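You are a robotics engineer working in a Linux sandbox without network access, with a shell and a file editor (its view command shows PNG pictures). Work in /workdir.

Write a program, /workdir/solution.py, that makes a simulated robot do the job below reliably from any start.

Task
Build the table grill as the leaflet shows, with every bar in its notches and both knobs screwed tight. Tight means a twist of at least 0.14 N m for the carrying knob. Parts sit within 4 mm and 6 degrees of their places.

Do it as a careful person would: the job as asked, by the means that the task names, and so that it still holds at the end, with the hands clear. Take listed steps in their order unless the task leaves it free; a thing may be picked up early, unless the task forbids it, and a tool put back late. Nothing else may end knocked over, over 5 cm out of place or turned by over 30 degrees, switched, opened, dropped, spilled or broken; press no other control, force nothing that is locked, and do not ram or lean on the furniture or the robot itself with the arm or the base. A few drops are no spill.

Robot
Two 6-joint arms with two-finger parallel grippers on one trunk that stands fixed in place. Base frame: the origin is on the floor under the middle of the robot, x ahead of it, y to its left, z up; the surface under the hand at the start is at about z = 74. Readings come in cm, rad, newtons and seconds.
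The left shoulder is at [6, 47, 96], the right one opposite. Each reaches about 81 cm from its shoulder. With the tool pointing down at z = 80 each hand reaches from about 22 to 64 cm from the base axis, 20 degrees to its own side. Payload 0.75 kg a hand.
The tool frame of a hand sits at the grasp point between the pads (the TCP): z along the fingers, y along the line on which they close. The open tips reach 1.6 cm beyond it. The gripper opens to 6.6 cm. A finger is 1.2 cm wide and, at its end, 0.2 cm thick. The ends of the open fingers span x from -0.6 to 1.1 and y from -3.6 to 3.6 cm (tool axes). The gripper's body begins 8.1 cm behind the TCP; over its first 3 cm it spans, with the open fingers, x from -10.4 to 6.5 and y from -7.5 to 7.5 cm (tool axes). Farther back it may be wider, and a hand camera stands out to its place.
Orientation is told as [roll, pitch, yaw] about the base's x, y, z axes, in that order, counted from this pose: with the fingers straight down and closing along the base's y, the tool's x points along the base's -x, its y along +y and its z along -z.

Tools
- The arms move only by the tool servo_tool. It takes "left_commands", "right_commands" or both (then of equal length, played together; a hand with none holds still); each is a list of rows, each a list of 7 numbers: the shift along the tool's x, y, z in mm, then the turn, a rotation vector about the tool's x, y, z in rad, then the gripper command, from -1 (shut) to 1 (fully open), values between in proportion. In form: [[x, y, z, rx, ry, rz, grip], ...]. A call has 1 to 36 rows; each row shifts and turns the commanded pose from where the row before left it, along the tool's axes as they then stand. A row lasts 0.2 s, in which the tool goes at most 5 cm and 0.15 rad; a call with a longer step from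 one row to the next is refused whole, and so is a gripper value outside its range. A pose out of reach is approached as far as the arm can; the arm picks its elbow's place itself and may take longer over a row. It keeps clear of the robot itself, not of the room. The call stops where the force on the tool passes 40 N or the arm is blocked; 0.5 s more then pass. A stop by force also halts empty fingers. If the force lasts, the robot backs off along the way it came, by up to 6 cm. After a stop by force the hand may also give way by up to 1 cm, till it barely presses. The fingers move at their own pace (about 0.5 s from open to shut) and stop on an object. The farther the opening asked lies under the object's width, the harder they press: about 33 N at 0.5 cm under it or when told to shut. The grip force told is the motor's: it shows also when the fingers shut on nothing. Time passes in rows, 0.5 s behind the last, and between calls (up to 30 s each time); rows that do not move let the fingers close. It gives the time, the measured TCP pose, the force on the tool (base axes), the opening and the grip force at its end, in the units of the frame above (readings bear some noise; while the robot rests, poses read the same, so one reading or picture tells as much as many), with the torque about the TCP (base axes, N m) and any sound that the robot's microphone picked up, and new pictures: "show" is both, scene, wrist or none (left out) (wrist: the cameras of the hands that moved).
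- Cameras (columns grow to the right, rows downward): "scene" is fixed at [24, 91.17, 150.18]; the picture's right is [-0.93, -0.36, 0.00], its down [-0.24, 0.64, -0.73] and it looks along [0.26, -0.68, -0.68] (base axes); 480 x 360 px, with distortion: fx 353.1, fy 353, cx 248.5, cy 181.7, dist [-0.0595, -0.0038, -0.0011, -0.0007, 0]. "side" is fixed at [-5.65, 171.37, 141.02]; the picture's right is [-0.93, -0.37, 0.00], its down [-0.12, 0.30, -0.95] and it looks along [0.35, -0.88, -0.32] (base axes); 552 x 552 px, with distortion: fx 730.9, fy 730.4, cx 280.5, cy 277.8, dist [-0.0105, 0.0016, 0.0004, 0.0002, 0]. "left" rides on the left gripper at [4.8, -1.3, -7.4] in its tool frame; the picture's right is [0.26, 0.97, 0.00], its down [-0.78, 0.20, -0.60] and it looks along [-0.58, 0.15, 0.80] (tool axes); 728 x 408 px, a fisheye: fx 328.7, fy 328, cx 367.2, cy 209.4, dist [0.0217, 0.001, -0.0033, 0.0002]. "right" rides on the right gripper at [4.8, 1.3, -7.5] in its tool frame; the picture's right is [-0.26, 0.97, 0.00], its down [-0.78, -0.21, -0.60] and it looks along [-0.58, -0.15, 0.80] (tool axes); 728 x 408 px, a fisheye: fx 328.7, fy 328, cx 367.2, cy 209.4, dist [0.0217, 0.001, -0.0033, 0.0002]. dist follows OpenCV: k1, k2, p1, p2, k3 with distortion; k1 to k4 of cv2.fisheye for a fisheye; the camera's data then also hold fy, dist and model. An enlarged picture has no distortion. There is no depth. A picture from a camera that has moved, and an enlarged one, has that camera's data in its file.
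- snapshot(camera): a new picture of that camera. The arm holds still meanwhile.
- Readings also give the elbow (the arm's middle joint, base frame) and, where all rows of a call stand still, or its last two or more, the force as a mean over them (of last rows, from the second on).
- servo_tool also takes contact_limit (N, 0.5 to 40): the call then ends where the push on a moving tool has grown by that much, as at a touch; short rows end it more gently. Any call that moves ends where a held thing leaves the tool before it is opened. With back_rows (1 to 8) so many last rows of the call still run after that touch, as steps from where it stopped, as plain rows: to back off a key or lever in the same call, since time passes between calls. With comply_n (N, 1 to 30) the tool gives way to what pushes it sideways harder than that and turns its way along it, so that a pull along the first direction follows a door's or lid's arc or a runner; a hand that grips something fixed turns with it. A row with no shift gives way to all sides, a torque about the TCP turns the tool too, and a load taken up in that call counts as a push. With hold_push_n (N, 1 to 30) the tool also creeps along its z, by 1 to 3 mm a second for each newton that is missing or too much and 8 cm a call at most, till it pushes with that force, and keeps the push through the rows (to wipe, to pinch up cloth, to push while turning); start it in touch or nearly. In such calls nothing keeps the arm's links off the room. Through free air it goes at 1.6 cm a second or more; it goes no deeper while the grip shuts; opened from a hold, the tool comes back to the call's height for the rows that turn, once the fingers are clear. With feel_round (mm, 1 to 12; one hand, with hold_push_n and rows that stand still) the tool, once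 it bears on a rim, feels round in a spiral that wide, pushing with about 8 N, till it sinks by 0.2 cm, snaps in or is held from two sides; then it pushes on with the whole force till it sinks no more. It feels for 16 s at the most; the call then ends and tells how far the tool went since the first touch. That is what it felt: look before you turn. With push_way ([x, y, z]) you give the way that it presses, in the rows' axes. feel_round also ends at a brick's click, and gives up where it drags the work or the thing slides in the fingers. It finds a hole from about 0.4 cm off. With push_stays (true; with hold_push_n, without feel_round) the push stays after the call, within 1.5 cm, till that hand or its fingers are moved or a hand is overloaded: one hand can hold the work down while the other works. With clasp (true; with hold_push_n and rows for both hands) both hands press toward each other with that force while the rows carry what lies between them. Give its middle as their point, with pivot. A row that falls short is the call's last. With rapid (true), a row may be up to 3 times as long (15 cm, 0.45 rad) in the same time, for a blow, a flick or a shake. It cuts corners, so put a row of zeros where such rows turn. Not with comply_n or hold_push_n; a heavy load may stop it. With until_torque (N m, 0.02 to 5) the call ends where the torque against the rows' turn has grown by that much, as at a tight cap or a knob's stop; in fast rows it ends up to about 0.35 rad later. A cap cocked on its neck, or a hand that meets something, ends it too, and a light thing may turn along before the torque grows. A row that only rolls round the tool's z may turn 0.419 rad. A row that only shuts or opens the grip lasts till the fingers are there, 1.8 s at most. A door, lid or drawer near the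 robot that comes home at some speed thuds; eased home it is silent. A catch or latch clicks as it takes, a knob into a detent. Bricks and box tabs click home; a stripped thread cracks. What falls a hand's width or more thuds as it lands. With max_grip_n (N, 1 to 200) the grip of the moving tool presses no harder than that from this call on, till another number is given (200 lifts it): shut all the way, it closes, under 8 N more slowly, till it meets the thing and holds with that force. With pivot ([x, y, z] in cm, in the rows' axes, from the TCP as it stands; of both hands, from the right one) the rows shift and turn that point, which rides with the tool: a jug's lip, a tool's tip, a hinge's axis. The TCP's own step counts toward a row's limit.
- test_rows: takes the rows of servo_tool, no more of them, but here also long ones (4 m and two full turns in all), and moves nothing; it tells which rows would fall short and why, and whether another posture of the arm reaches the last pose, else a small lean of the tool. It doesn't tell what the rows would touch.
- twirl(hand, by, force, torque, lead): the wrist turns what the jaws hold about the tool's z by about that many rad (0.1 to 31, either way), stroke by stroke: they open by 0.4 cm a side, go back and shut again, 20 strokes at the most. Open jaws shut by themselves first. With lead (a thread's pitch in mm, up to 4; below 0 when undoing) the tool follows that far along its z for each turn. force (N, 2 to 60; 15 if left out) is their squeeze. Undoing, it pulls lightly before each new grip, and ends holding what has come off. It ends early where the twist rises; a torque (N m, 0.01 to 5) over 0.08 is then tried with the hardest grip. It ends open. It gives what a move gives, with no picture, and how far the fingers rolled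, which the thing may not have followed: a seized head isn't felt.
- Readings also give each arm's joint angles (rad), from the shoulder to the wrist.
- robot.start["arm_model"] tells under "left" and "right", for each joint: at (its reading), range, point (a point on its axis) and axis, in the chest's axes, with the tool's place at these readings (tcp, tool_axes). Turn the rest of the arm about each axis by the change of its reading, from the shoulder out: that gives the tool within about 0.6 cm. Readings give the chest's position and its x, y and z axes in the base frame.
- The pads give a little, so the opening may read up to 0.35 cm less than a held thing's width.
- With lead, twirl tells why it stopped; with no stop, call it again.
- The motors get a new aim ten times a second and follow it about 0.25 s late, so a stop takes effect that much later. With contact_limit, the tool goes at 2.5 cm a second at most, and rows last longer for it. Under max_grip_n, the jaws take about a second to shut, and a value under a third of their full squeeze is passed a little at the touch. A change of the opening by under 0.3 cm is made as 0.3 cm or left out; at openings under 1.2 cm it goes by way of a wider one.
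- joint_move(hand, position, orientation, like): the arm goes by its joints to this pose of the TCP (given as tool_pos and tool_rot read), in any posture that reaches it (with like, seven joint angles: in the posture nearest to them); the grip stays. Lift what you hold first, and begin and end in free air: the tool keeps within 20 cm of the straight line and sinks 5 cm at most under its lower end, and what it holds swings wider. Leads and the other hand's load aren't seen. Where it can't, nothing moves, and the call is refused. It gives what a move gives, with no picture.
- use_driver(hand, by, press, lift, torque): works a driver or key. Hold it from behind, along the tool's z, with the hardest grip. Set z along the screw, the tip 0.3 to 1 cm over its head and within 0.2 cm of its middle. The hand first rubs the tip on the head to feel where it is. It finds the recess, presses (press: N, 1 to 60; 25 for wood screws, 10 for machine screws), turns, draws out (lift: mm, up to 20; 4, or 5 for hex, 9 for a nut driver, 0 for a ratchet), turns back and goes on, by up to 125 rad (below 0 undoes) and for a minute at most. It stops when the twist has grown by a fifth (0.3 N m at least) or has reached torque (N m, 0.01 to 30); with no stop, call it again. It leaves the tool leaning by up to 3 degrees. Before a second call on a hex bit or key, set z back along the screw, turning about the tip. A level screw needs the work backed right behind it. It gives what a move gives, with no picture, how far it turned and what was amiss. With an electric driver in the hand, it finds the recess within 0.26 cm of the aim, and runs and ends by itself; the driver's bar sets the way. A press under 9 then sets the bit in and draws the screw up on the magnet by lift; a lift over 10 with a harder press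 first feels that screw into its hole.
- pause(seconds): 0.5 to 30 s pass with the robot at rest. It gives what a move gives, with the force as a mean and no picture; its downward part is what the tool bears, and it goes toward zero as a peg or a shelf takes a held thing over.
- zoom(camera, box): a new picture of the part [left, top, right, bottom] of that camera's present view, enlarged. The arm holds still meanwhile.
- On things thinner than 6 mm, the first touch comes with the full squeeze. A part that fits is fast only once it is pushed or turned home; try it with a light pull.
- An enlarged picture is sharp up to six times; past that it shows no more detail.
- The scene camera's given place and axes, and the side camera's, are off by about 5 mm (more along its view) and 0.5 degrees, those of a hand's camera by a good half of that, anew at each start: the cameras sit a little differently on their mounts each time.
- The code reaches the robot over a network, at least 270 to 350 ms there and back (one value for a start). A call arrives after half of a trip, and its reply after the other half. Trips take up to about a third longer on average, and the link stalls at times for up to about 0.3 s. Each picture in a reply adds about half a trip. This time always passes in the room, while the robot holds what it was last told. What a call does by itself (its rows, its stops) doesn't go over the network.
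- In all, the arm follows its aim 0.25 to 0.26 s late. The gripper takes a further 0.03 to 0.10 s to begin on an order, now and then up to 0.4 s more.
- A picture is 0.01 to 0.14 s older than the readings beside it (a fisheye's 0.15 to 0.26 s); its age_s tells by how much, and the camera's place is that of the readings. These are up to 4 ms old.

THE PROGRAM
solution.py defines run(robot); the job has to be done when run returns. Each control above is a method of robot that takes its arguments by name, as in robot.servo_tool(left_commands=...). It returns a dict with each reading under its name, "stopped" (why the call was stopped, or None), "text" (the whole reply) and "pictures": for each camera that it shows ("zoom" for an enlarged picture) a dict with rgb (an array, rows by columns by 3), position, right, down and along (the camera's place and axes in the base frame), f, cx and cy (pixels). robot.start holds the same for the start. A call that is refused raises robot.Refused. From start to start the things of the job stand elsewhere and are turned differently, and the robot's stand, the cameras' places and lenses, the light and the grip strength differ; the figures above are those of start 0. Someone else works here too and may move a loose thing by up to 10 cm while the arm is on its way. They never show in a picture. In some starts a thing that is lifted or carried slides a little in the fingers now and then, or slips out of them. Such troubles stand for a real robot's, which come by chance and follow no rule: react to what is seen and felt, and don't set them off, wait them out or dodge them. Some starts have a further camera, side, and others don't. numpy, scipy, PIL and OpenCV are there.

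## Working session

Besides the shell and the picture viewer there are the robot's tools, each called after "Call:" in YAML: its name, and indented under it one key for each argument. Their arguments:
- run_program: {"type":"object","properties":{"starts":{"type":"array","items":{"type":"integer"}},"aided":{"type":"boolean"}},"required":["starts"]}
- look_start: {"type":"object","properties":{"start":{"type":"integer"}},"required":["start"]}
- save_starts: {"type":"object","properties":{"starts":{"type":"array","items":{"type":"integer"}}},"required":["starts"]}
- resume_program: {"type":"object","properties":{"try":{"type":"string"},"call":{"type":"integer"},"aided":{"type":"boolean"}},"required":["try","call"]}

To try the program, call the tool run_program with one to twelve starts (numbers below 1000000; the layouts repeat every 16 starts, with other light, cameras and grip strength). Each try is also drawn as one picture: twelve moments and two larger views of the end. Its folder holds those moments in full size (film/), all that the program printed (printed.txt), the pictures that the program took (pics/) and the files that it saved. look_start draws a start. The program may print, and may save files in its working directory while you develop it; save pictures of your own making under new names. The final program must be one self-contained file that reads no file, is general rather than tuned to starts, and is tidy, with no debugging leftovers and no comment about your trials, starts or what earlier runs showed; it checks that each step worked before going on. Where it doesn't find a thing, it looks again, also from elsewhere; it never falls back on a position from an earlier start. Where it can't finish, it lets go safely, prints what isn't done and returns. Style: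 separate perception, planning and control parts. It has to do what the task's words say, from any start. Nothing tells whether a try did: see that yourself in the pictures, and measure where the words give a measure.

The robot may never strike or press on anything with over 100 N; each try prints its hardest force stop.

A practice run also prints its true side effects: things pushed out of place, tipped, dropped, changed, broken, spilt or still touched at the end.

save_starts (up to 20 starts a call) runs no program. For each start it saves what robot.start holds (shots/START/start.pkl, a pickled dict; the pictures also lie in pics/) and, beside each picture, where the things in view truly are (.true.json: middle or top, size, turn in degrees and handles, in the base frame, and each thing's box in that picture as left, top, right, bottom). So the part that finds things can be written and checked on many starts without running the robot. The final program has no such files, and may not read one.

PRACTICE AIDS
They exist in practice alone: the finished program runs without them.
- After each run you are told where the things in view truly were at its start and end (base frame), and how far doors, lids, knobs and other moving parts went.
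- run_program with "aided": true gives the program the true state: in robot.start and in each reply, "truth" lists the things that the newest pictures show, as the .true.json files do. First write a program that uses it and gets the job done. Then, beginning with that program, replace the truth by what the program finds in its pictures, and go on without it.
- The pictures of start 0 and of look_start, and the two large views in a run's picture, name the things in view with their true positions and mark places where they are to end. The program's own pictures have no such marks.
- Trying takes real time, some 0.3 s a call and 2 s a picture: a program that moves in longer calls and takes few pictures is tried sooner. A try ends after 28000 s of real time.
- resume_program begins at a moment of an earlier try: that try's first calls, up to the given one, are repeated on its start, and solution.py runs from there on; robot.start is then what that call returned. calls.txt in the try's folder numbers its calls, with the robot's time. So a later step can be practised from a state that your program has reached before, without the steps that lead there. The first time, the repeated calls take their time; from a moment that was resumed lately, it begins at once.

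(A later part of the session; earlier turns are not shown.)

```bash
cd /workdir/runs && cut -c1-220 015_start3/log.txt
```

```text
  99s #46 survey
  99s #46 == knob left from [23.97  2.69] to spot [32. 24.] tilt 10 tip [-0.66  0.    1.14]
 124s #49   locate 22 knob 0.96/70 [0.1 -0.8 0.2 | 0.0 -0.0 -0.0]
 130s #52   settle 0.8mm in 0
 132s #53   settle 0.7mm in 0
 134s #54   closed [2.85]
 145s #58   pushed left off [ 0.1 -0.8  6.2] [0.7 -0.7 -6.2 | 0.2 -0.2 -0.2]
 149s #60 == drag [41.65 -2.07] -89 -> [38.  0.] -81
 158s #63   locate 23 firebox 0.64/700 [0.4 1.1 -0.6 | -0.0 0.0 0.2]
 164s #66   settle 0.9mm in 0
 166s #67   settle 1.1mm in 0
 170s #69   locate 24 firebox 0.75/700 [-1.6 -1.0 1.6 | -0.0 0.1 -0.1]
 177s #72   settle 1.2mm in 0
 179s #73   settle 0.5mm in 0
 181s #74   closed [1.48, 1.48]
 184s #75   pushed left off [ 0.8  0.2 -2.8] [0.9 -0.1 2.8 | 0.3 0.4 0.5]
 184s #75   pushed right off [ 0.  -1.1 -3.4] [0.2 -1.1 3.4 | 0.1 0.2 0.4]
 193s #81   locate 25 firebox 0.65/700 [-0.1 1.3 -0.9 | -0.0 -0.0 -0.1]
 193s #81   dragged [0.5 1.7 -0.9 | -0.0 -0.0 -0.4]
 193s #81 == brick left from [26.96 16.51] to seat [-7.2  0. ] tilt 0 tip [0.  0.  1.3]
 202s #83   locate 26 brick 0.99/82 [-0.3 0.6 -2.0 | 0.0 0.0 0.1]
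 208s #86   settle 1.4mm in 0
 210s #87   settle 0.9mm in 0
 212s #88   closed [5.15]
 230s #95   gauge 28 27 anch 0.70/535 0.90/537 0.98/37[0.0 0.7 2.6 | 0.8 0.1 0.1] 0.89/84[0.1 -0.5 -1.1 | -0.7 -0.2 -0.2] seat [-0.7 0.9 25.9 | 0.4 0.3 0.3]
 236s #98   settle 0.5mm in 1
 236s #100   gauge 30 29 anch 0.67/480 0.92/513 0.89/60[0.1 1.1 0.5 | 0.2 0.1 0.2] 0.94/75[-0.0 -1.0 -0.5 | -0.2 -0.1 -0.2] seat [0.1 -0.2 10.5 | 0.2 0.2 0.0]
 240s #101   pushed left off [ 0.7 -0.3  2.6] [0.6 0.4 -2.6 | -0.2 0.0 0.1]
 240s #103   gauge 32 31 anch 0.70/493 0.90/515 0.84/39[-0.3 0.1 0.1 | -0.9 -0.4 0.1] 0.95/78[-0.2 -0.2 -0.3 | 0.5 0.4 -0.1] seat [-0.1 -0.7 -0.6 | -0.5 0.0 -0.1]
 245s #107   gauge 34 33 anch 0.62/700 0.89/528 0.87/55[0.1 0.2 0.2 | -0.0 -0.1 0.4] 0.98/84[-0.2 -0.1 -0.3 | 0.2 -0.1 -0.3] seat [-0.1 -0.6 -0.7 | -0.4 -0.2 0.0]
 245s #107 == brick left from [29.28 46.73] to seat [0. 0.] tilt 20 tip [0.  0.  1.3]
 253s #110   locate 35 brick 0.99/86 [0.2 -0.6 -1.9 | 0.0 0.0 -0.2]
 259s #113   settle 1.4mm in 0
 264s #116   settle 0.7mm in 2
 266s #117   closed [5.15]
 284s #123   gauge 37 36 anch 0.72/581 0.84/700 0.76/105[-0.4 1.4 2.2 | 0.7 0.1 0.0] 0.93/75[0.2 -1.1 -0.5 | -0.1 -0.0 -0.0] seat [5.5 5.0 24.9 | 1.6 -0.8 1.0]
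 294s #129   settle 0.9mm in 4
 294s #131   gauge 39 38 anch 0.75/519 0.85/700 0.68/144[-0.3 1.1 0.5 | 0.2 0.2 0.3] 0.88/83[0.3 -1.2 -0.6 | -0.3 -0.1 -0.2] seat [0.7 0.4 10.7 | 0.0 0.1 0.2]
 298s #132   pushed left off [ 1.1 -0.   2.8] [2.0 0.2 -2.3 | -0.1 0.1 0.1]
 298s #134   gauge 41 40 anch 0.76/502 0.85/700 0.83/96[-0.3 1.1 -0.7 | -0.0 -0.1 0.0] 0.97/75[0.0 -1.2 0.4 | -0.1 0.1 -0.0] seat [0.5 -0.3 -0.4 | -0.2 0.0 -0.0]
 304s #138   gauge 43 42 anch 0.69/700 0.87/700 0.87/124[-0.0 1.1 -0.6 | -0.3 0.1 0.1] 0.98/102[-0.0 -1.4 0.3 | -0.0 -0.1 -0.1] seat [0.5 -0.6 -0.7 | -0.5 0.0 -0.1]
 304s #138 == brick right from [38.22 -0.1 ] to seat [7.2 0. ] tilt 10 tip [-1.5  0.   1.3]
 318s #141   locate 44 brick 0.97/104 [-0.7 1.3 -0.3 | 0.0 -0.2 0.0]
 329s #148   settle 1.1mm in 4
 334s #151   settle 2.1mm in 2
 335s #152   closed [5.15]
 348s #158   gauge 46 45 anch 0.88/246 0.71/700 0.75/168[-0.3 -1.1 0.3 | 1.3 0.1 0.2] 0.86/127[0.4 1.4 -0.7 | 0.4 -0.4 -0.1] seat [2.4 -0.2 28.5 | 1.5 -0.3 -0.1]
 354s #161   settle 0.3mm in 1
 354s #163   gauge 48 47 anch 0.79/309 0.72/700 0.74/167[-0.5 -1.0 0.6 | -0.0 0.3 0.2] 0.84/126[0.4 1.0 -0.6 | 0.2 -0.2 -0.2] seat [-0.1 0.3 10.9 | 0.3 0.0 0.1]
 358s #164   pushed right off [0.2 0.9 3. ] [-0.8 0.8 -2.9 | -0.3 0.0 0.2]
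 358s #166   gauge 50 49 anch 0.80/347 0.72/700 0.90/106[-0.3 0.1 0.2 | -2.0 0.2 0.2] 0.90/118[0.4 -0.3 -0.6 | 0.5 -0.3 -0.2] seat [0.6 0.9 -0.4 | -1.2 -0.2 -0.0]
 364s #170   gauge 52 51 anch 0.75/541 0.74/700 0.93/130[-0.3 0.2 -0.1 | 0.2 0.1 0.3] 0.94/104[0.3 -0.4 -0.5 | 0.2 -0.0 -0.3] seat [0.6 0.7 -0.9 | -0.8 -0.1 0.0]
 364s #170 == brick left from [25.76 32.78] to seat [0. 0.] tilt 10 tip [0.  0.  1.3]
 370s #172   locate 53 brick 0.99/84 [0.5 -0.0 -1.8 | 0.0 -0.0 -0.1]
 378s #176   settle 1.1mm in 1
 380s #177   settle 0.7mm in 0
 381s #178   closed [5.15]
 405s #186   gauge 55 54 anch 0.70/468 0.79/644 0.78/124[-0.9 -1.1 -2.8 | -1.0 -0.2 0.0] 0.93/77[-0.3 0.8 -0.7 | 0.3 0.0 -0.0] seat [-3.8 -3.6 19.6 | -1.3 0.6 0.6]
 411s #189   settle 0.2mm in 1
 411s #191   gauge 57 56 anch 0.70/460 0.81/622 0.71/156[0.6 -1.5 -0.7 | 1.2 -0.1 0.1] 0.92/77[-0.2 1.8 0.3 | 0.0 0.1 -0.1] seat [0.2 -0.1 10.6 | 1.1 -0.1 -0.0]
 415s #192   pushed left off [ 0.5 -0.8  2.3] [0.8 0.9 -2.2 | -0.1 0.2 -0.0]
 415s #194   gauge 59 58 anch 0.73/448 0.80/649 0.86/96[0.1 -1.2 -0.1 | 0.2 0.0 0.1] 0.94/77[0.0 1.2 0.1 | -0.3 -0.1 -0.1] seat [-0.5 0.9 -0.5 | 0.0 0.2 -0.0]
 420s #198   gauge 61 60 anch 0.65/700 0.82/677 0.90/127[0.0 -1.4 -0.6 | 0.6 -0.3 0.2] 0.98/93[-0.1 1.4 0.5 | 0.1 0.1 -0.2] seat [-0.5 0.9 -0.6 | 0.7 0.1 -0.0]
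 420s #198 == cup right from [ 23.06 -12.75] to seat [ 0.  -9.1] tilt 10 tip [0.  0.  1.7]
 434s #201   locate 62 cup 0.54/118 [-0.2 -0.0 1.3 | -0.0 0.0 0.1]
 441s #204   settle 1.3mm in 0
 443s #205   settle 0.9mm in 0
 445s #206   closed [3.05]
 449s #208 REPLY servo_tool stopped in row 4 (right hand): the held thing left the tool; the commanded pose is now the measured one None
 449s #208 FAILED Trouble('the arm was stopped: stopped in row 4 (right hand): the held thing left the tool; the commanded pose is now the measured one')
 449s #208 run:2062 build:1964 carry_out:1910 seat:1871 go:1724 follow:1638
```

```bash
cd /workdir/runs && cut -c1-220 015_start26/log.txt | grep -v "settle" | sed -n '1,200p' | tail -62
```

```text
 352s #164   gauge 38 37 anch 0.69/447 0.66/700 0.75/165[-0.8 0.0 0.0 | 0.2 -0.2 0.1] 0.77/132[0.6 -0.0 0.0 | -0.2 0.2 -0.1] seat [-0.0 -1.4 10.4 | -0.1 0.0 -0.1]
 359s #171   gauge 40 39 anch 0.73/432 0.67/700 0.75/162[-0.7 -0.0 -0.1 | -0.1 -0.2 0.2] 0.78/132[0.7 0.0 0.1 | 0.1 0.2 -0.2] seat [0.9 -1.0 11.3 | -0.1 -0.3 -0.1]
 363s #172   pushed left off [ 0.  -0.7  2.7] [-1.8 -0.0 -2.1 | -0.0 -0.0 0.1]
 363s #174   gauge 42 41 anch 0.70/442 0.67/700 0.82/128[-0.3 -0.0 -0.1 | 0.3 0.5 0.2] 0.91/113[0.4 0.0 0.1 | -0.3 -0.5 -0.2] seat [0.8 -0.1 -0.2 | 0.0 -0.1 -0.0]
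 370s #178   gauge 44 43 anch 0.73/700 0.68/700 0.85/131[-0.8 -0.4 -0.5 | -0.0 0.3 0.3] 0.93/112[0.6 -0.1 0.2 | -0.4 -0.4 -0.0] seat [0.6 -0.6 -0.6 | -0.3 -0.2 0.2]
 370s #178 == brick left from [34.82 27.54] to seat [7.2 0. ] tilt 20 tip [0.  0.  1.3]
 378s #181   locate 45 brick 0.98/98 [0.2 -0.4 -1.7 | -0.0 0.0 -0.1]
 390s #188   closed [5.15]
 404s #193   gauge 47 46 anch 0.78/321 0.66/684 0.78/131[0.4 0.9 2.0 | -0.9 0.0 -0.1] 0.88/85[-0.1 -0.9 -0.4 | -0.3 -0.0 -0.0] seat [4.7 -1.8 23.6 | -1.6 -0.9 -0.0]
 414s #201   gauge 49 48 anch 0.79/305 0.66/687 0.75/152[0.1 0.7 0.4 | -0.0 0.0 0.2] 0.88/84[-0.3 -0.7 -0.3 | -0.0 -0.1 -0.2] seat [0.4 -1.3 9.9 | -0.4 -0.3 -0.2]
 422s #208   gauge 51 50 anch 0.78/330 0.68/653 0.70/155[0.3 0.7 0.2 | 0.1 0.2 0.2] 0.88/85[-0.3 -0.7 -0.3 | 0.0 -0.2 -0.2] seat [-2.1 0.6 13.7 | 0.2 0.3 -0.2]
 430s #215   gauge 53 52 anch 0.76/307 0.68/674 0.74/152[0.3 0.8 0.3 | -0.0 0.2 0.2] 0.91/79[-0.1 -0.8 -0.2 | -0.3 -0.2 -0.2] seat [-0.2 -0.8 12.7 | -0.3 -0.0 -0.1]
 434s #216   pushed left off [-0.2 -1.1  5.6] [3.0 0.4 -4.9 | 0.2 0.3 0.1]
 437s #217   pushed left off [ 0.5 -0.5  5.7] [2.4 -0.4 -5.1 | 0.2 0.6 0.4]
 437s #219   gauge 55 54 anch 0.78/300 0.65/700 0.81/108[-0.0 0.7 -0.1 | 1.9 0.3 0.3] 0.92/85[0.1 -0.4 -0.3 | -0.1 -0.3 -0.3] seat [0.1 -0.4 0.4 | 1.4 0.7 -0.5]
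 443s #223   gauge 57 56 anch 0.73/629 0.67/700 0.79/130[-0.1 0.4 -1.0 | -0.9 -0.7 0.5] 0.98/108[0.1 -0.5 -0.3 | -0.0 -0.1 -0.3] seat [0.1 -0.4 -0.9 | 0.5 -0.0 -0.3]
 443s #223 == brick left from [30.69 19.81] to seat [0. 0.] tilt 20 tip [-1.5  0.   1.3]
 451s #226   locate 58 brick 0.99/81 [-0.8 1.7 -2.4 | 0.0 -0.0 -0.1]
 464s #233   closed [5.15]
 484s #239   gauge 60 59 anch 0.74/419 0.72/700 0.68/119[-0.7 1.3 0.9 | 0.3 0.5 -0.5] 0.95/66[0.7 -1.4 0.9 | -0.1 -0.3 0.2] seat [-1.6 -1.2 22.1 | -0.0 1.3 0.1]
 493s #247   gauge 62 61 anch 0.73/492 0.72/700 0.70/157[-0.6 1.3 -0.9 | 0.2 0.2 -0.2] 0.98/66[0.5 -1.4 0.9 | -0.6 -0.2 0.2] seat [3.0 -0.7 13.8 | -0.2 -0.4 0.1]
 501s #254   gauge 64 63 anch 0.75/486 0.71/700 0.72/154[-0.7 1.5 -1.1 | 0.5 0.2 -0.1] 0.92/75[0.8 -1.5 1.1 | -0.5 -0.2 0.2] seat [-0.2 1.5 12.3 | 0.2 -0.0 0.2]
 508s #261   gauge 66 65 anch 0.75/476 0.72/700 0.72/159[-0.7 1.5 -1.1 | 0.5 0.3 -0.2] 0.92/75[0.7 -1.5 1.1 | -0.5 -0.2 0.2] seat [-0.2 -0.2 10.9 | -0.1 0.1 0.3]
 512s #262   pushed left off [ 1.3 -1.3  5.2] [3.1 -1.3 -4.5 | 0.1 0.2 -0.1]
 512s #264   gauge 68 67 anch 0.76/445 0.72/700 0.75/144[-0.0 -0.2 0.4 | -0.1 -0.1 -0.1] 0.93/75[-0.0 0.2 -0.4 | 0.1 0.1 0.1] seat [1.5 1.4 2.3 | 0.1 -0.3 0.1]
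 522s #272   gauge 70 69 anch 0.73/495 0.72/700 0.72/159[-0.6 1.5 -0.9 | 0.6 0.3 -0.2] 0.98/66[0.7 -1.5 1.1 | -0.6 -0.2 0.1] seat [1.6 -0.8 12.2 | -0.0 -0.1 -0.1]
 530s #279   gauge 72 71 anch 0.75/496 0.72/700 0.69/148[-0.8 1.3 -1.2 | 0.4 0.2 -0.1] 0.98/66[0.7 -1.4 1.1 | -0.5 -0.3 0.2] seat [1.5 1.3 12.8 | -0.0 -0.4 0.1]
 534s #283   gauge 74 73 anch 0.75/482 0.72/700 0.72/159[-0.6 1.4 -1.0 | 0.6 0.2 -0.2] 0.98/66[0.7 -1.4 1.0 | -0.6 -0.2 0.2] seat [0.3 -0.0 10.9 | 0.1 0.1 -0.0]
 538s #284   pushed left off [0.2 0.2 2.2] [0.5 -0.2 -2.1 | 0.2 0.0 0.2]
 538s #286   gauge 76 75 anch 0.78/424 0.72/700 0.92/104[-0.1 0.0 0.3 | -0.1 0.0 -0.0] 0.94/75[0.0 0.0 -0.4 | 0.1 -0.0 0.1] seat [-0.3 0.2 -0.9 | 0.2 0.1 -0.1]
 543s #290   gauge 78 77 anch 0.74/700 0.73/700 0.92/126[-0.1 -0.1 0.3 | 0.0 -0.0 -0.0] 0.99/87[0.0 0.2 -0.3 | 0.1 0.0 0.0] seat [-0.3 0.3 -1.0 | 0.3 0.1 -0.1]
 543s #290 == cup right from [ 26.11 -28.01] to seat [ 0.  -9.1] tilt 10 tip [0.  0.  1.7]
 548s #292   locate 79 cup 0.44/120 [0.5 0.4 1.1 | -0.0 -0.0 0.1]
 558s #297   closed [3.1]
 582s #305   gauge 81 80 anch 0.63/486 0.71/700 0.83/127[1.3 0.9 -0.4 | -0.4 1.5 -0.0] 0.44/169[-1.4 -0.7 0.5 | 0.2 -1.6 -1.7] seat [0.6 2.0 27.0 | -0.2 -0.1 -1.8]
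 592s #313   gauge 83 82 anch 0.67/335 0.69/700 0.82/124[1.7 0.9 -0.6 | -0.2 0.8 -0.0] 0.44/151[-2.4 -0.4 0.6 | -1.0 -2.9 -1.5] seat [-1.2 0.4 14.6 | -1.6 -1.9 -1.4]
 600s #320   gauge 85 84 anch 0.68/304 0.70/700 0.78/127[2.0 0.5 -0.6 | -0.2 1.8 0.0] 0.48/146[-1.9 -0.5 0.5 | -0.1 -1.8 -0.8] seat [-0.4 -0.2 15.5 | -0.2 0.4 -0.7]
 604s #321   pushed right off [-0.1  0.3  3.7] [1.0 0.1 -3.6 | -0.0 0.4 -0.3]
 604s #323   gauge 87 86 anch 0.70/236 0.70/700 0.77/86[0.7 -0.3 -0.3 | -0.5 1.5 0.1] 0.46/154[-0.2 -0.2 1.0 | 1.9 0.6 -0.4] seat [0.1 -0.7 1.5 | 1.4 2.4 -0.1]
 609s #327   gauge 89 88 anch 0.69/700 0.71/700 0.79/104[-0.3 0.4 -1.5 | -0.3 -0.2 -0.0] 0.37/168[0.6 0.3 -0.5 | -2.3 0.1 -0.5] seat [0.2 0.0 -0.5 | -1.2 2.4 -0.6]
 609s #327 == gutter right from [ 42.98 -53.69] to seat [ 0.  -8.5] tilt 10 tip [0.  0.  0.7]
 618s #330   locate 90 gutter 0.69/304 [-3.0 0.0 2.2 | 0.1 -0.1 0.1]
 633s #339   closed [2.11]
 652s #345   gauge 92 91 anch 0.62/509 0.72/539 0.76/336[2.2 -0.2 -1.8 | -0.5 -0.3 -0.2] 0.57/293[0.6 0.5 -0.0 | -0.5 -0.1 0.1] seat [-4.5 5.3 30.6 | -0.3 1.0 -0.9]
 658s #350   gauge 94 93 anch 0.66/414 0.76/565 0.63/317[-0.4 -0.1 -0.0 | 0.0 -0.1 -0.1] 0.56/290[0.1 0.1 -0.6 | -0.2 0.2 0.1] seat [-0.3 -0.6 13.7 | 0.1 0.0 0.0]
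 666s #357   gauge 96 95 anch 0.67/427 0.76/567 0.62/318[-0.2 -0.1 0.4 | 0.2 -0.2 -0.2] 0.61/288[0.0 0.1 -0.4 | -0.2 0.1 0.2] seat [0.6 0.2 14.5 | 0.0 -0.1 0.3]
 670s #358   pushed right off [1.4 0.7 5.8] [2.4 -0.5 -5.5 | 0.1 0.2 -0.1]
 673s #359   pushed right off [2.6 0.8 7.7] [3.9 -0.5 -7.1 | 0.2 0.3 0.1]
 678s #360   pushed right off [4.9 1.2 7.5] [6.2 -0.9 -6.5 | 0.5 0.6 0.4]
 678s #362   gauge 98 97 anch 0.65/422 0.77/549 0.61/285[0.0 0.0 -0.5 | 0.1 -0.1 0.2] 0.61/288[-0.7 -0.0 0.2 | -0.0 0.0 0.2] seat [-5.3 -0.7 2.6 | -0.4 0.5 0.2]
 688s #370   gauge 100 99 anch 0.65/421 0.78/563 0.58/323[0.6 -0.3 -0.6 | -0.7 0.2 -0.2] 0.58/288[-0.2 0.3 0.4 | 1.0 -0.1 0.1] seat [-0.2 -0.6 14.2 | 0.1 0.0 0.1]
 692s #371   pushed right off [2.1 0.4 5. ] [3.0 -0.3 -4.5 | 0.0 0.3 0.2]
 692s #373   gauge 102 101 anch 0.68/405 0.77/553 0.61/284[0.2 -0.0 0.3 | 0.1 0.2 -0.1] 0.61/286[-0.7 0.1 0.1 | -0.3 0.1 0.1] seat [-2.6 -0.4 2.6 | -0.3 0.5 -0.1]
 702s #381   gauge 104 103 anch 0.67/421 0.76/569 0.59/325[0.9 -0.2 -0.8 | -1.3 0.2 -0.1] 0.60/292[-0.3 -0.1 0.3 | -0.3 -0.2 0.1] seat [0.4 -1.0 14.0 | -1.6 0.0 -0.2]
 710s #388   gauge 106 105 anch 0.64/411 0.76/563 0.64/322[0.2 0.1 -0.6 | -0.9 0.0 -0.2] 0.59/293[-0.4 -0.2 0.6 | 0.6 -0.1 0.2] seat [-0.0 -0.1 14.4 | -0.4 -0.1 0.0]
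 714s #389   pushed right off [1.4 0.6 4.9] [2.2 -0.3 -4.6 | 0.6 0.4 0.0]
 714s #391   gauge 108 107 anch 0.66/398 0.78/552 0.60/282[0.4 -0.1 -0.1 | 0.3 0.2 -0.1] 0.58/295[-0.2 0.1 0.2 | -0.1 -0.1 0.1] seat [-1.4 -0.6 2.7 | -0.3 0.5 0.1]
 722s #398   gauge 110 109 anch 0.64/422 0.76/560 0.65/318[0.3 0.0 -0.5 | -1.0 -0.1 -0.3] 0.61/294[-0.5 -0.1 0.5 | 0.9 -0.1 0.3] seat [-0.4 0.0 14.4 | 0.0 -0.0 0.0]
 726s #399   pushed right off [1.1 0.8 5.1] [2.0 -0.5 -4.8 | 0.4 0.4 0.0]
 726s #401   gauge 112 111 anch 0.65/391 0.77/547 0.62/281[0.7 0.1 -0.2 | -0.8 0.1 -0.1] 0.61/296[-0.6 -0.1 0.5 | 0.7 -0.0 0.2] seat [-1.0 -1.0 2.8 | -0.5 0.6 0.0]
 726s #401 FAILED Trouble('the gutter does not go into its seat')
 726s #401 run:2062 build:1964 carry_out:1910 seat:1892
```

```bash
cd /workdir/dev; ls; wc -l src/*.py; cat src/00* src/10_geometry.py src/20_models.py
```

```text
a2.py
a3.py
a4.py
a_log.py
armfit.pkl
armfit.py
armfit2.py
armfit3.py
b1.py
b2.py
b3.py
b4.py
b5.py
b6.py
base0.py
bg.py
build.sh
d1.py
d1.txt
d2.py
d2.txt
debug.py
dry.py
ed.py
fb.py
fb2.py
fb3.py
fb4.py
fb5.py
fb_T.pkl
fb_T2.pkl
fb_T3.pkl
fb_T4.pkl
fb_T5.pkl
fg.py
fg2.py
fg3.py
fg_P.pkl
fg_P2.pkl
geo.py
h1.py
lay.py
layouts.pkl
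lib.py
ortho.py
p1.py
p2.py
p3.py
p4.py
parts0.py
pfit.py
rk.py
rk2.py
rk_P.pkl
rk_T.pkl
sheet.py
sol.py
src
t.py
t_hand.py
t_survey.py
  254 src/10_geometry.py
  234 src/20_models.py
  269 src/30_measure.py
  173 src/40_detect.py
   65 src/45_gauge.py
  116 src/50_paths.py
   65 src/55_views.py
  200 src/60_plan.py
  120 src/62_drag.py
  178 src/70_control.py
  296 src/80_job.py
 1970 total
"""Builds the table grill with two arms and their hand cameras.

Perception finds the parts by their colours and then measures them by fitting the edges of
their models to the pictures.  Planning chooses where the firebox is to stand, the grips, the
viewpoints and the ways.  Control moves the soft arms against their friction.  The job, at the
end of the file, works through the leaflet and checks each step.

Lengths are in cm and angles in rad; a pose is a 4 x 4 matrix in the base frame.
"""
import itertools
import math
from dataclasses import dataclass, field
from functools import lru_cache

import cv2
import numpy as np
from scipy import ndimage
from scipy.optimize import linear_sum_assignment
from scipy.spatial.distance import cdist
from scipy.spatial.transform import Rotation

TABLE = 74.0
UP = np.array([0.0, 0.0, 1.0])
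UPRIGHT = np.eye(4)


class Trouble(Exception):
    """A step did not go as planned; the text says how."""


# ======================================================================================
# Geometry
# ======================================================================================

def unit(v):
    v = np.asarray(v, float)
    return v / (np.linalg.norm(v, axis=-1, keepdims=True) + 1e-12)


def rot(v):
    return cv2.Rodrigues(np.asarray(v, float))[0]


def rotvec(R):
    return Rotation.from_matrix(R).as_rotvec()


def about(axis, angle):
    """The rotation about coordinate axis 0, 1 or 2."""
    c, s = math.cos(angle), math.sin(angle)
    if axis == 2:
        return np.array([[c, -s, 0], [s, c, 0], [0, 0, 1.0]])
    if axis == 1:
        return np.array([[c, 0, s], [0, 1.0, 0], [-s, 0, c]])
    return np.array([[1.0, 0, 0], [0, c, -s], [0, s, c]])


def pose(R=None, p=(0, 0, 0)):
    T = np.eye(4)
    T[:3, 3] = p
    if R is not None:
        T[:3, :3] = R
    return T


def upright(x, y, yaw=0.0, z=TABLE):
    return pose(about(2, yaw), (x, y, z))


def yaw_of(T):
    return math.atan2(T[1, 0], T[0, 0])


def wrap(angle):
    return (angle + np.pi) % (2 * np.pi) - np.pi


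def shifted(T, d):
    T = np.array(T)
    T[..., :3, 3] += d
    return T


def inv(T):
    return pose(T[:3, :3].T, -T[:3, :3].T @ T[:3, 3])


def apply(T, X):
    return np.asarray(X, float) @ T[:3, :3].T + T[:3, 3]


def twist(d):
    """The pose made of a shift d[:3] and a rotation vector d[3:]."""
    return pose(rot(d[3:]), d[:3])


def untwist(T):
    return np.r_[T[:3, 3], rotvec(T[:3, :3])]


def adjoint(T):
    """Takes small twists from the frame T to the frame in which T is given."""
    R = T[:3, :3]
    return np.block([[R, np.cross(T[:3, 3], R.T).T], [np.zeros((3, 3)), R]])


def blend(A, B, t):
    return A @ twist(t * untwist(inv(A) @ B))


def pose_between(local, placed):
    """The pose on the table that takes two points of a thing to where they have got to."""
    (x0, y0, _), (x1, y1, _) = np.subtract(*local), np.subtract(*placed)
    R = about(2, math.atan2(y1, x1) - math.atan2(y0, x0))
    x, y, _ = np.mean(placed, 0) - R @ np.mean(local, 0)
    return pose(R, (x, y, TABLE))


def nearest_rotation(M):
    u, _, vt = np.linalg.svd(M)
    return u @ vt


class Solid:
    """A convex body between two matching polygons.

    Where the body is round, its facet edges show only on its silhouette: "mantle" marks the
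    edges that join the polygons as such, "ends" those of the polygons themselves.
    """

    def __init__(self, a, b, smooth=None):
        self.a, self.b, self.smooth = np.asarray(a, float), np.asarray(b, float), smooth

    def moved(self, T):
        return Solid(apply(T, self.a), apply(T, self.b), self.smooth)

    def edges(self):
        a, b = self.a, self.b
        on_ends = np.arange(3 * len(a)) < 2 * len(a)
        smooth = (on_ends & (self.smooth == "ends")) | (~on_ends & (self.smooth == "mantle"))
        return np.r_[a, b, a], np.r_[np.roll(a, -1, 0), np.roll(b, -1, 0), b], smooth

    def planes(self):
        a, b = self.a, self.b
        a1, b1 = np.roll(a, -1, 0), np.roll(b, -1, 0)
        n = unit(np.r_[np.cross(b1 - a, b - a1), [np.cross(a, a1).sum(0)], [np.cross(b, b1).sum(0)]])
        p = np.r_[(a + a1 + b + b1) / 4, [a.mean(0)], [b.mean(0)]]
        n *= np.sign(((p - (a.mean(0) + b.mean(0)) / 2) * n).sum(1))[:, None]
        return np.c_[n, -(n * p).sum(1)]


def prism(polygon, low, high, axis=2):
    polygon = np.asarray(polygon, float)
    return Solid(np.insert(polygon, axis, low, 1), np.insert(polygon, axis, high, 1))


def box(x0, x1, y0, y1, z0, z1):
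    return prism([(x0, y0), (x1, y0), (x1, y1), (x0, y1)], z0, z1)


def cone(r0, r1, z0, z1, centre=(0, 0), n=20):
    angles = np.arange(n) * 2 * np.pi / n
    circle = np.c_[np.cos(angles), np.sin(angles)]
    return Solid(np.insert(centre + r0 * circle, 2, z0, 1), np.insert(centre + r1 * circle, 2, z1, 1), "mantle")


def lathe(profile, centre=(0, 0), n=20):
    """The ring that a convex (radius, height) profile sweeps."""
    r, z = np.transpose(profile)
    cuts = [np.c_[centre[0] + r * np.cos(a), centre[1] + r * np.sin(a), z] for a in np.linspace(0, 2 * np.pi, n + 1)]
    return [Solid(a, b, "ends") for a, b in zip(cuts, cuts[1:])]


def socket(x, y, half_x, half_y, wall, z0, z1, lead, lead_depth):
    """Four walls round a rectangular opening with a chamfered lead-in."""
    def cut(centre, half, s):
        return [(centre + s * half, z0), (centre + s * (half + wall), z0), (centre + s * (half + wall), z1),
                (centre + s * (half + lead), z1), (centre + s * half, z1 - lead_depth)]
    return [solid for s in (-1, 1) for solid in (
        prism(cut(x, half_x, s), y - half_y - wall, y + half_y + wall, 1),
        prism(cut(y, half_y, s), x - half_x - wall, x + half_x + wall, 0))]


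def mirrored(polygon):
    return [(-x, z) for x, z in polygon]


class Body:
    """A union of convex solids that points and rays can be tested against."""

    def __init__(self, solids):
        self.solids = solids
        planes = [solid.planes() for solid in solids]
        self.planes = np.concatenate(planes).astype("f4")
        self.first = np.cumsum([0] + [len(p) for p in planes[:-1]])
        self.corners = np.concatenate([np.r_[solid.a, solid.b] for solid in solids])
        self.low, self.high = self.corners.min(0), self.corners.max(0)
        self.boxes = np.float32([[f(np.r_[solid.a, solid.b], 0) for solid in solids] for f in (np.min, np.max)])
        self.centre, self.radius = (self.low + self.high) / 2, np.linalg.norm(self.high - self.low) / 2

    def distance(self, X):
        """A lower bound of the points' distances, below zero inside."""
        X = X.astype("f4")
        heights = np.maximum.reduceat(X @ self.planes[:, :3].T + self.planes[:, 3], self.first, 1)
        beyond = sum(np.square(x[:, None] - np.clip(x[:, None], low, high)) for x, low, high in zip(X.T, *self.boxes.swapaxes(1, 2)))
        return np.where(heights > 0, np.maximum(heights, np.sqrt(beyond)), heights).min(1)

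    def hides(self, eye, X, grow=0.0):
        """Which of the points this body, grown a little, hides from the eye."""
        rays = X - eye
        along = np.clip(rays @ (self.centre - eye) / (rays * rays).sum(1), 0, 1)
        hidden = np.linalg.norm(eye + along[:, None] * rays - self.centre, axis=1) < self.radius + 2 * grow
        if hidden.any():
            start = (self.planes[:, :3] @ eye + self.planes[:, 3] - grow).astype("f4")
            slope = rays[hidden].astype("f4") @ self.planes[:, :3].T
            with np.errstate(divide="ignore", invalid="ignore"):
                t = -start / slope
            enter = np.maximum.reduceat(np.where(slope < 0, t, 0), self.first, 1)
            leave = np.minimum.reduceat(np.where(slope >= 0, t, 1), self.first, 1)
            hidden[hidden] = (np.maximum(enter, 0) < np.minimum(leave, 1)).any(1)
        return hidden


class Shape(Body):
    """A body with sample points along the edges of its surface."""

    def __init__(self, solids, step=0.4, wanted=None):
        super().__init__(solids)
        A, B, smooth = (np.concatenate(part) for part in zip(*(solid.edges() for solid in solids)))
        length = np.linalg.norm(B - A, axis=1)
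        count = np.where(length > 0.15, np.maximum(1, np.round(length / step)), 0).astype(int)
        edge = np.repeat(np.arange(len(A)), count)
        X = A[edge] + np.concatenate([(np.arange(n) + 0.5) / n for n in count if n])[:, None] * (B - A)[edge]
        D = unit(B - A)[edge]
        # A small ring of probes round a sample tells a true edge from a seam between two solids.
        u = unit(np.cross(D, [0.31, 0.53, 0.79]))
        ring = np.stack([np.cos(a) * u + np.sin(a) * np.cross(D, u) for a in np.arange(48) * np.pi / 24 + 0.013])
        inside = np.stack([self.distance(X + 0.01 * probe) < 0 for probe in ring])
        filled = inside.sum(0)
        keep = ((filled > 0) & (filled < 46) & (np.abs(filled - 24) > 2)) | (smooth[edge] & (filled < 30))
        keep &= np.isin(np.arange(len(X)), np.unique(np.c_[X, np.abs(D)].round(2), axis=0, return_index=True)[1])
        if wanted:
            keep &= wanted(X)
        self.points, self.directions, self.smooth = X[keep], D[keep], smooth[edge][keep]
        self.normals = unit(-(ring * inside[:, :, None]).sum(0))[keep]
        self.spacing = (length / np.maximum(count, 1))[edge][keep]

    def visible(self, eye):
        """The indices of the edge samples that show from the eye."""
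        X = self.points + 0.004 * self.normals
        rays = unit(X - eye)
        sharp = ~self.smooth | (np.abs((rays * self.normals).sum(1)) < 0.16)
        index = np.flatnonzero(sharp & (np.abs((rays * self.directions).sum(1)) < 0.985))
        return index[~self.hides(eye, X[index])]


# ======================================================================================
# Models of the things.  Each stands upright on its origin with its length along x; the
# firebox has its grease ring toward -y.
# ======================================================================================

def plate(polygons, thickness):
    return [prism(polygon, -thickness / 2, thickness / 2, 1) for polygon in polygons]


def firebox_solids():
    solids = [box(-11.4, 11.4, -7, 7, 2.0, 2.4), cone(2.07, 2.07, 2.0, 2.4, (0, -9.1))]
    solids += socket(0, 0, 11.1, 6.7, 0.3, 2.4, 4.2, 0.08, 0.13)
    solids += socket(0, 8.14, 10.05, 0.18, 0.3, 2.0, 4.6, 0.14, 0.24)
    solids += lathe([(1.67, 2.4), (2.07, 2.4), (2.07, 3.4), (1.82, 3.4), (1.67, 3.25)], (0, -9.1))
    for x in (-7.2, 0, 7.2):
        solids += socket(x, 0, 2.67, 5.57, 0.315, 2.4, 3.0, 0.15, 0.22)
    for s in (-1, 1):
        solids += socket(s * 12.05, 0, 0.25, 6.55, 0.3, 2.0, 5.0, 0.15, 0.25)
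        solids += [box(s * 6.2, s * 6.8, *rest) for rest in (
            (-7.78, -7.0, 2.0, 6.6), (-10.18, -6.82, 6.6, 7.18), (-10.18, -9.68, 7.18, 8.18), (-7.32, -6.82, 7.18, 8.18))]
        solids += [box(s * 9.7, s * 11.1, t * 5.4, t * 6.8, 0, 2.0) for t in (-1, 1)]
    return solids


def brick_solids():
    return [box(-5.5, 5.5, -2.6, 2.6, 0, 2.6)]


def cup_solids():
    return [cone(1.6, 1.6, 0, 0.2)] + lathe([(1.45, 0.2), (1.6, 0.2), (1.6, 3.2), (1.45, 3.2)])


def gutter_solids():
    return [box(-10, 10, -1.1, 1.1, 0.3, 0.45)] + socket(0, 0, 9.85, 0.95, 0.15, 0.45, 1.7, 0.001, 0.01)


def frame_solids():
    ear = [(5.06, 6.5), (6.5, 6.5), (6.5, 7.5), (5.18, 7.5), (5.06, 7.3)]
    return plate([[(-6.5, 0.3), (-6.2, 0), (6.2, 0), (6.5, 0.3), (6.5, 6.5), (-6.5, 6.5)], ear, mirrored(ear),
                  [(-4.54, 6.5), (4.54, 6.5), (4.54, 7.3), (4.42, 7.5), (-4.42, 7.5), (-4.54, 7.3)],
                  [(-2.6, 7.5), (2.6, 7.5), (0.9, 9.2), (-0.9, 9.2)]], 0.4) + [
        cone(0.7, 0.7, 9.1, 9.6), cone(0.29, 0.29, 9.6, 10.8)]


def bearer_solids():
    foot = [(12.44, 0), (13.1, 0), (13.1, 0.8), (12.31, 0.8), (12.31, 0.15)]
    end = [(9, 1.6), (13.1, 1.6), (13.1, 2.4), (9.8, 2.4)]
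    teeth = [[(x - 1.8, 1.6), (x + 1.8, 1.6), (x + 1, 2.4), (x - 1, 2.4)] for x in (-7.2, -3.6, 0, 3.6, 7.2)]
    return plate([[(-13.1, 0.8), (13.1, 0.8), (13.1, 1.6), (-13.1, 1.6)], foot, mirrored(foot), end, mirrored(end),
                  [(-11.66, 0), (11.66, 0), (11.79, 0.15), (11.79, 0.8), (-11.79, 0.8), (-11.79, 0.15)]] + teeth, 0.4)


def bar_solids():
    slope = [(0, 0.3), (0.9, 1.2), (0.69, 1.29), (0, 0.6)]
    lip = [(0.9, 1.2), (0.9, 1.9), (0.69, 1.9), (0.69, 1.29)]
    leg = [(0, 0), (0.7, 0), (0.7, 1.05), (0, 0.35)]
    return ([prism(p, -7.5, 7.5, 0) for p in (slope, mirrored(slope), lip, mirrored(lip))]
            + [prism(p, s * 5.2, s * 5.67, 0) for p in (leg, mirrored(leg)) for s in (-1, 1)])


def back_plate_solids():
    half = [(9.7, 0), (10, 0.3), (10, 8.84), (8.34, 10.5)]
    return plate([half + mirrored(half)[::-1]], 0.26)


def knob_solids():
    return [cone(1.09, 1.09, 0, 1.8), cone(1.5, 1.5, 1.8, 3.23), cone(1.5, 1.1, 3.23, 3.63)]


def rack_solids():
    """The wooden rack; its plates stand across it, along x."""
    walls = [2.1, 0.3, -0.3, -4.0, -4.6, -8.35, -8.85, -12.35, -12.85, -16.4, -16.8, -18.75]
    return [box(-4.5, 4.5, -19.4, 2.1, 0, 0.5)] + [box(-2.8, 2.8, a, b, 0.5, 2.37) for a, b in zip(walls[::2], walls[1::2])]


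def leaflet_solids():
    """The leaflet on its stand; it faces -y."""
    return [prism([(-0.4, 0), (15.4, 26.2), (18, 0)], -21, 21, 0)]


MODELS = {"firebox": firebox_solids, "brick": brick_solids, "cup": cup_solids, "gutter": gutter_solids,
          "frame": frame_solids, "bearer": bearer_solids, "bar": bar_solids, "back plate": back_plate_solids,
          "knob": knob_solids, "rack": rack_solids, "leaflet": leaflet_solids}


@lru_cache(None)
def shape_of(kind):
    return Shape(MODELS[kind](), {"firebox": 0.6, "leaflet": 1.0}.get(kind, 0.3))


PLATES, ROUND = ("frame", "bearer", "back plate"), ("cup", "knob")
RACK_SLOTS = [(kind, upright(0, y, z=1.0)) for kind, y in (
    ("frame", 0), ("frame", -4.3), ("bearer", -8.6), ("bearer", -12.6), ("back plate", -16.6))]

# The leaflet's steps in their order: the kind of part and its seats in the firebox's frame.
STEPS = [
    ("brick", [upright(x, 0, np.pi / 2, 2.4) for x in (-7.2, 0, 7.2)]),
    ("cup", [upright(0, -9.1, 0, 2.4)]),
    ("gutter", [upright(0, -8.5, 0, 6.9)]),
    ("frame", [upright(x, 0, np.pi / 2, 2.4) for x in (-12.05, 12.05)]),
    ("bearer", [upright(0, y, 0, 8.1) for y in (4.8, -4.8)]),
    ("bar", [upright(x, 0, np.pi / 2, 9.4) for x in (-9, -5.4, -1.8, 1.8, 5.4, 9)]),
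    ("back plate", [upright(0, 8.14, 0, 2.4)]),
    ("knob", [upright(x, 0, 0, 12.0) for x in (-12.05, 12.05)]),
]


@dataclass(eq=False)
class Thing:
    """Something on the table; the firebox or the rack may be its carrier, and it may be in a seat."""
    kind: str
    T: np.ndarray
    carrier: "Thing" = None
    seat: np.ndarray = None

    @property
    def shape(self):
        return shape_of(self.kind)

    @property
    def middle(self):
        return apply(self.T, self.shape.centre)


# ======================================================================================
# Model of the robot.  An arm's joints are waist, shoulder, elbow, forearm roll, wrist bend
# and wrist roll.
# ======================================================================================

SHOULDERS = {"left": np.array([6.0, 47.0, 96.0]), "right": np.array([6.0, -47.0, 96.0])}
UPPER_ARM, FOREARM, HAND = np.array([6.0, 0.0, 30.0]), 30.0, 20.0
JOINT_LOW = np.array([-2.6, -1.5, 0.52, -2.0, 0.2, -2.85])
JOINT_HIGH = np.array([2.6, 1.15, 2.9, 2.0, 2.1, 2.85])
FINGERS_DOWN = np.diag([-1.0, 1.0, -1.0])
WIDE_OPEN = 6.6
FINGERTIP = np.array([0.4, 0.0, 1.55])
STAND = Body([box(-30, 18.5, -75, 75, 0, 83.5), box(-30, 2, -14, 14, 0, 170)]
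             + [cone(11, 11, 83, 102, shoulder[:2], 8) for shoulder in SHOULDERS.values()])


def joint_frames(side, q):
    """The points and axes of the six joints, and the pose of the tool."""
    waist = about(2, q[0])
    fore = waist @ about(1, q[1] + q[2])
    rolled = fore @ about(2, q[3])
    R = rolled @ about(1, q[4]) @ about(2, q[5])
    shoulder = SHOULDERS[side]
    elbow = shoulder + waist @ about(1, q[1]) @ UPPER_ARM
    wrist = elbow + FOREARM * fore[:, 2]
    return (np.array([shoulder, shoulder, elbow, elbow, wrist, wrist]),
            np.array([UP, waist[:, 1], waist[:, 1], fore[:, 2], rolled[:, 1], R[:, 2]]),
            pose(R, wrist + HAND * R[:, 2]))


def tool_pose(side, q):
    return joint_frames(side, q)[2]


def joints_for(side, T):
    """The elbow-up joint angles for tool poses, or for the nearest ones where they lie too far."""
    x, y, z = np.moveaxis(T[..., :3, 3] - HAND * T[..., :3, 2] - SHOULDERS[side], -1, 0)
    upper, crank = math.hypot(UPPER_ARM[0], UPPER_ARM[2]), math.atan2(UPPER_ARM[0], UPPER_ARM[2])
    bend = np.arccos(np.clip((x * x + y * y + z * z - upper ** 2 - FOREARM ** 2) / (2 * upper * FOREARM), -1, 1))
    waist = np.arctan2(y, x)
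    lean = np.arctan2(np.hypot(x, y), z) - np.arctan2(FOREARM * np.sin(bend), upper + FOREARM * np.cos(bend))
    cos, sin, pitch = np.cos(waist)[..., None], np.sin(waist)[..., None], (lean + bend)[..., None]
    outward, sideways = cos * T[..., 0, :3] + sin * T[..., 1, :3], cos * T[..., 1, :3] - sin * T[..., 0, :3]
    across = np.cos(pitch) * outward - np.sin(pitch) * T[..., 2, :3]
    along = np.sin(pitch) * outward + np.cos(pitch) * T[..., 2, :3]
    return np.stack([waist, lean - crank, bend + crank, np.arctan2(sideways[..., 2], across[..., 2]),
                     np.arccos(np.clip(along[..., 2], -1, 1)), np.arctan2(along[..., 1], -along[..., 0])], -1)


def joint_room(q):
    """How far postures keep from the nearest joint limit."""
    return np.minimum(q - JOINT_LOW, JOINT_HIGH - q).min(-1)


def gravity_torques(side, q):
    """The arm's own weight at its joints, in N m."""
    points, axes, T = joint_frames(side, q)
    weights = [(8.0, 1, (points[1] + 2 * points[2]) / 3), (7.0, 3, 0.4 * points[2] + 0.6 * points[4]),
               (8.0, 5, apply(T, (0.0, 0.0, -12.0)))]
    torques = np.zeros(6)
    for weight, last, at in weights:
        lever = (at - points)[:last + 1] / 100
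        torques[:last + 1] += weight * (lever[:, 0] * axes[:last + 1, 1] - lever[:, 1] * axes[:last + 1, 0])
    return torques


def finger_solids(gap, whole=True):
    """Both fingers in the tool's frame: their tapering ends and, if whole, their roots."""
    def slab(outline, s, inner, outer):
        return Solid(*[[(x, s * (gap / 2 + 0.1 * (1.55 - z) + depth(z)), z) for x, z in outline] for depth in (inner, outer)])
    solids = []
    for s in (-1, 1):
        solids.append(slab([(-0.11, 1.55), (0.9, 1.55), (1.78, -3), (-1.74, -3)], s, lambda z: 0, lambda z: 0.67 - 0.33 * z))
        if whole:
            solids += [slab(outline, s, lambda z: 0, lambda z: 1.9) for outline in (
                [(1.78, -3), (2.3, -5.5), (-2.8, -5.5), (-1.74, -3)],
                [(2.1, -4.3), (3.0, -5.1), (3.2, -5.9), (2.6, -6.9), (2.6, -8.5), (-2.2, -8.5), (-3.0, -5.9)])]
        else:
            solids.append(slab([(0.29, -0.25), (0.83, -3), (-0.7, -3)], s, lambda z: -0.012, lambda z: 0.05))
    return solids


@lru_cache(None)
def fingers(gap):
    return Body(finger_solids(gap))


@lru_cache(None)
def hand_balls(gap):
    """Balls (x, y, z, radius) that cover the hand, fine at the fingertips."""
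    balls = [(0, y, -10.6, 2.5) for y in (-5, -2.5, 0, 2.5, 5)] + [(0, 0, z, 4.0) for z in (-13.5, -17, -21)]
    balls += [(x, y, -8.9, 0.9) for x in (-0.9, 0.9) for y in (-6.5, -5.2, -3.9, 3.9, 5.2, 6.5)] + [(-5.5, 0, -12.5, 2.5)]
    balls += [(5.2, y, -8.6, 1.5) for y in (-1.3, 1.3)] + [(-9.4, y, -12.4, 2.6) for y in (-1.0, 1.0)]
    for s in (-1, 1):
        for z in (1.45, 1.1, 0.7, 0.2, -0.4, -1.1, -1.9, -2.8, -4.0, -5.5, -7.2):
            radius = min(0.33 - 0.165 * z, 1.22 + 0.05 * z)
            low, high = max(0.45 + 0.36 * (z - 2.5), -3.0) - 0.2 + radius, min(1.2 - 0.19 * z + 0.8 * (z < -5), 3.2) - radius
            for x in np.linspace(low, high, max(2, round((high - low) / max(radius, 0.3)))):
                balls.append((x, s * (gap / 2 + 0.1 * (1.55 - z) + radius), z, radius))
    return np.array(balls)


def arm_balls(side, q, gap):
    """Balls that cover the forearm and the hand."""
    points, _, T = joint_frames(side, q)
    hand = hand_balls(round(gap, 1))
    forearm = points[2] + np.linspace(0, 0.85, 6)[:, None] * (points[4] - points[2])
    return np.r_[np.c_[forearm, np.full(6, 4.0)], np.c_[apply(T, hand[:, :3]), hand[:, 3]]]cat: 'src/00*': No such file or directory
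```

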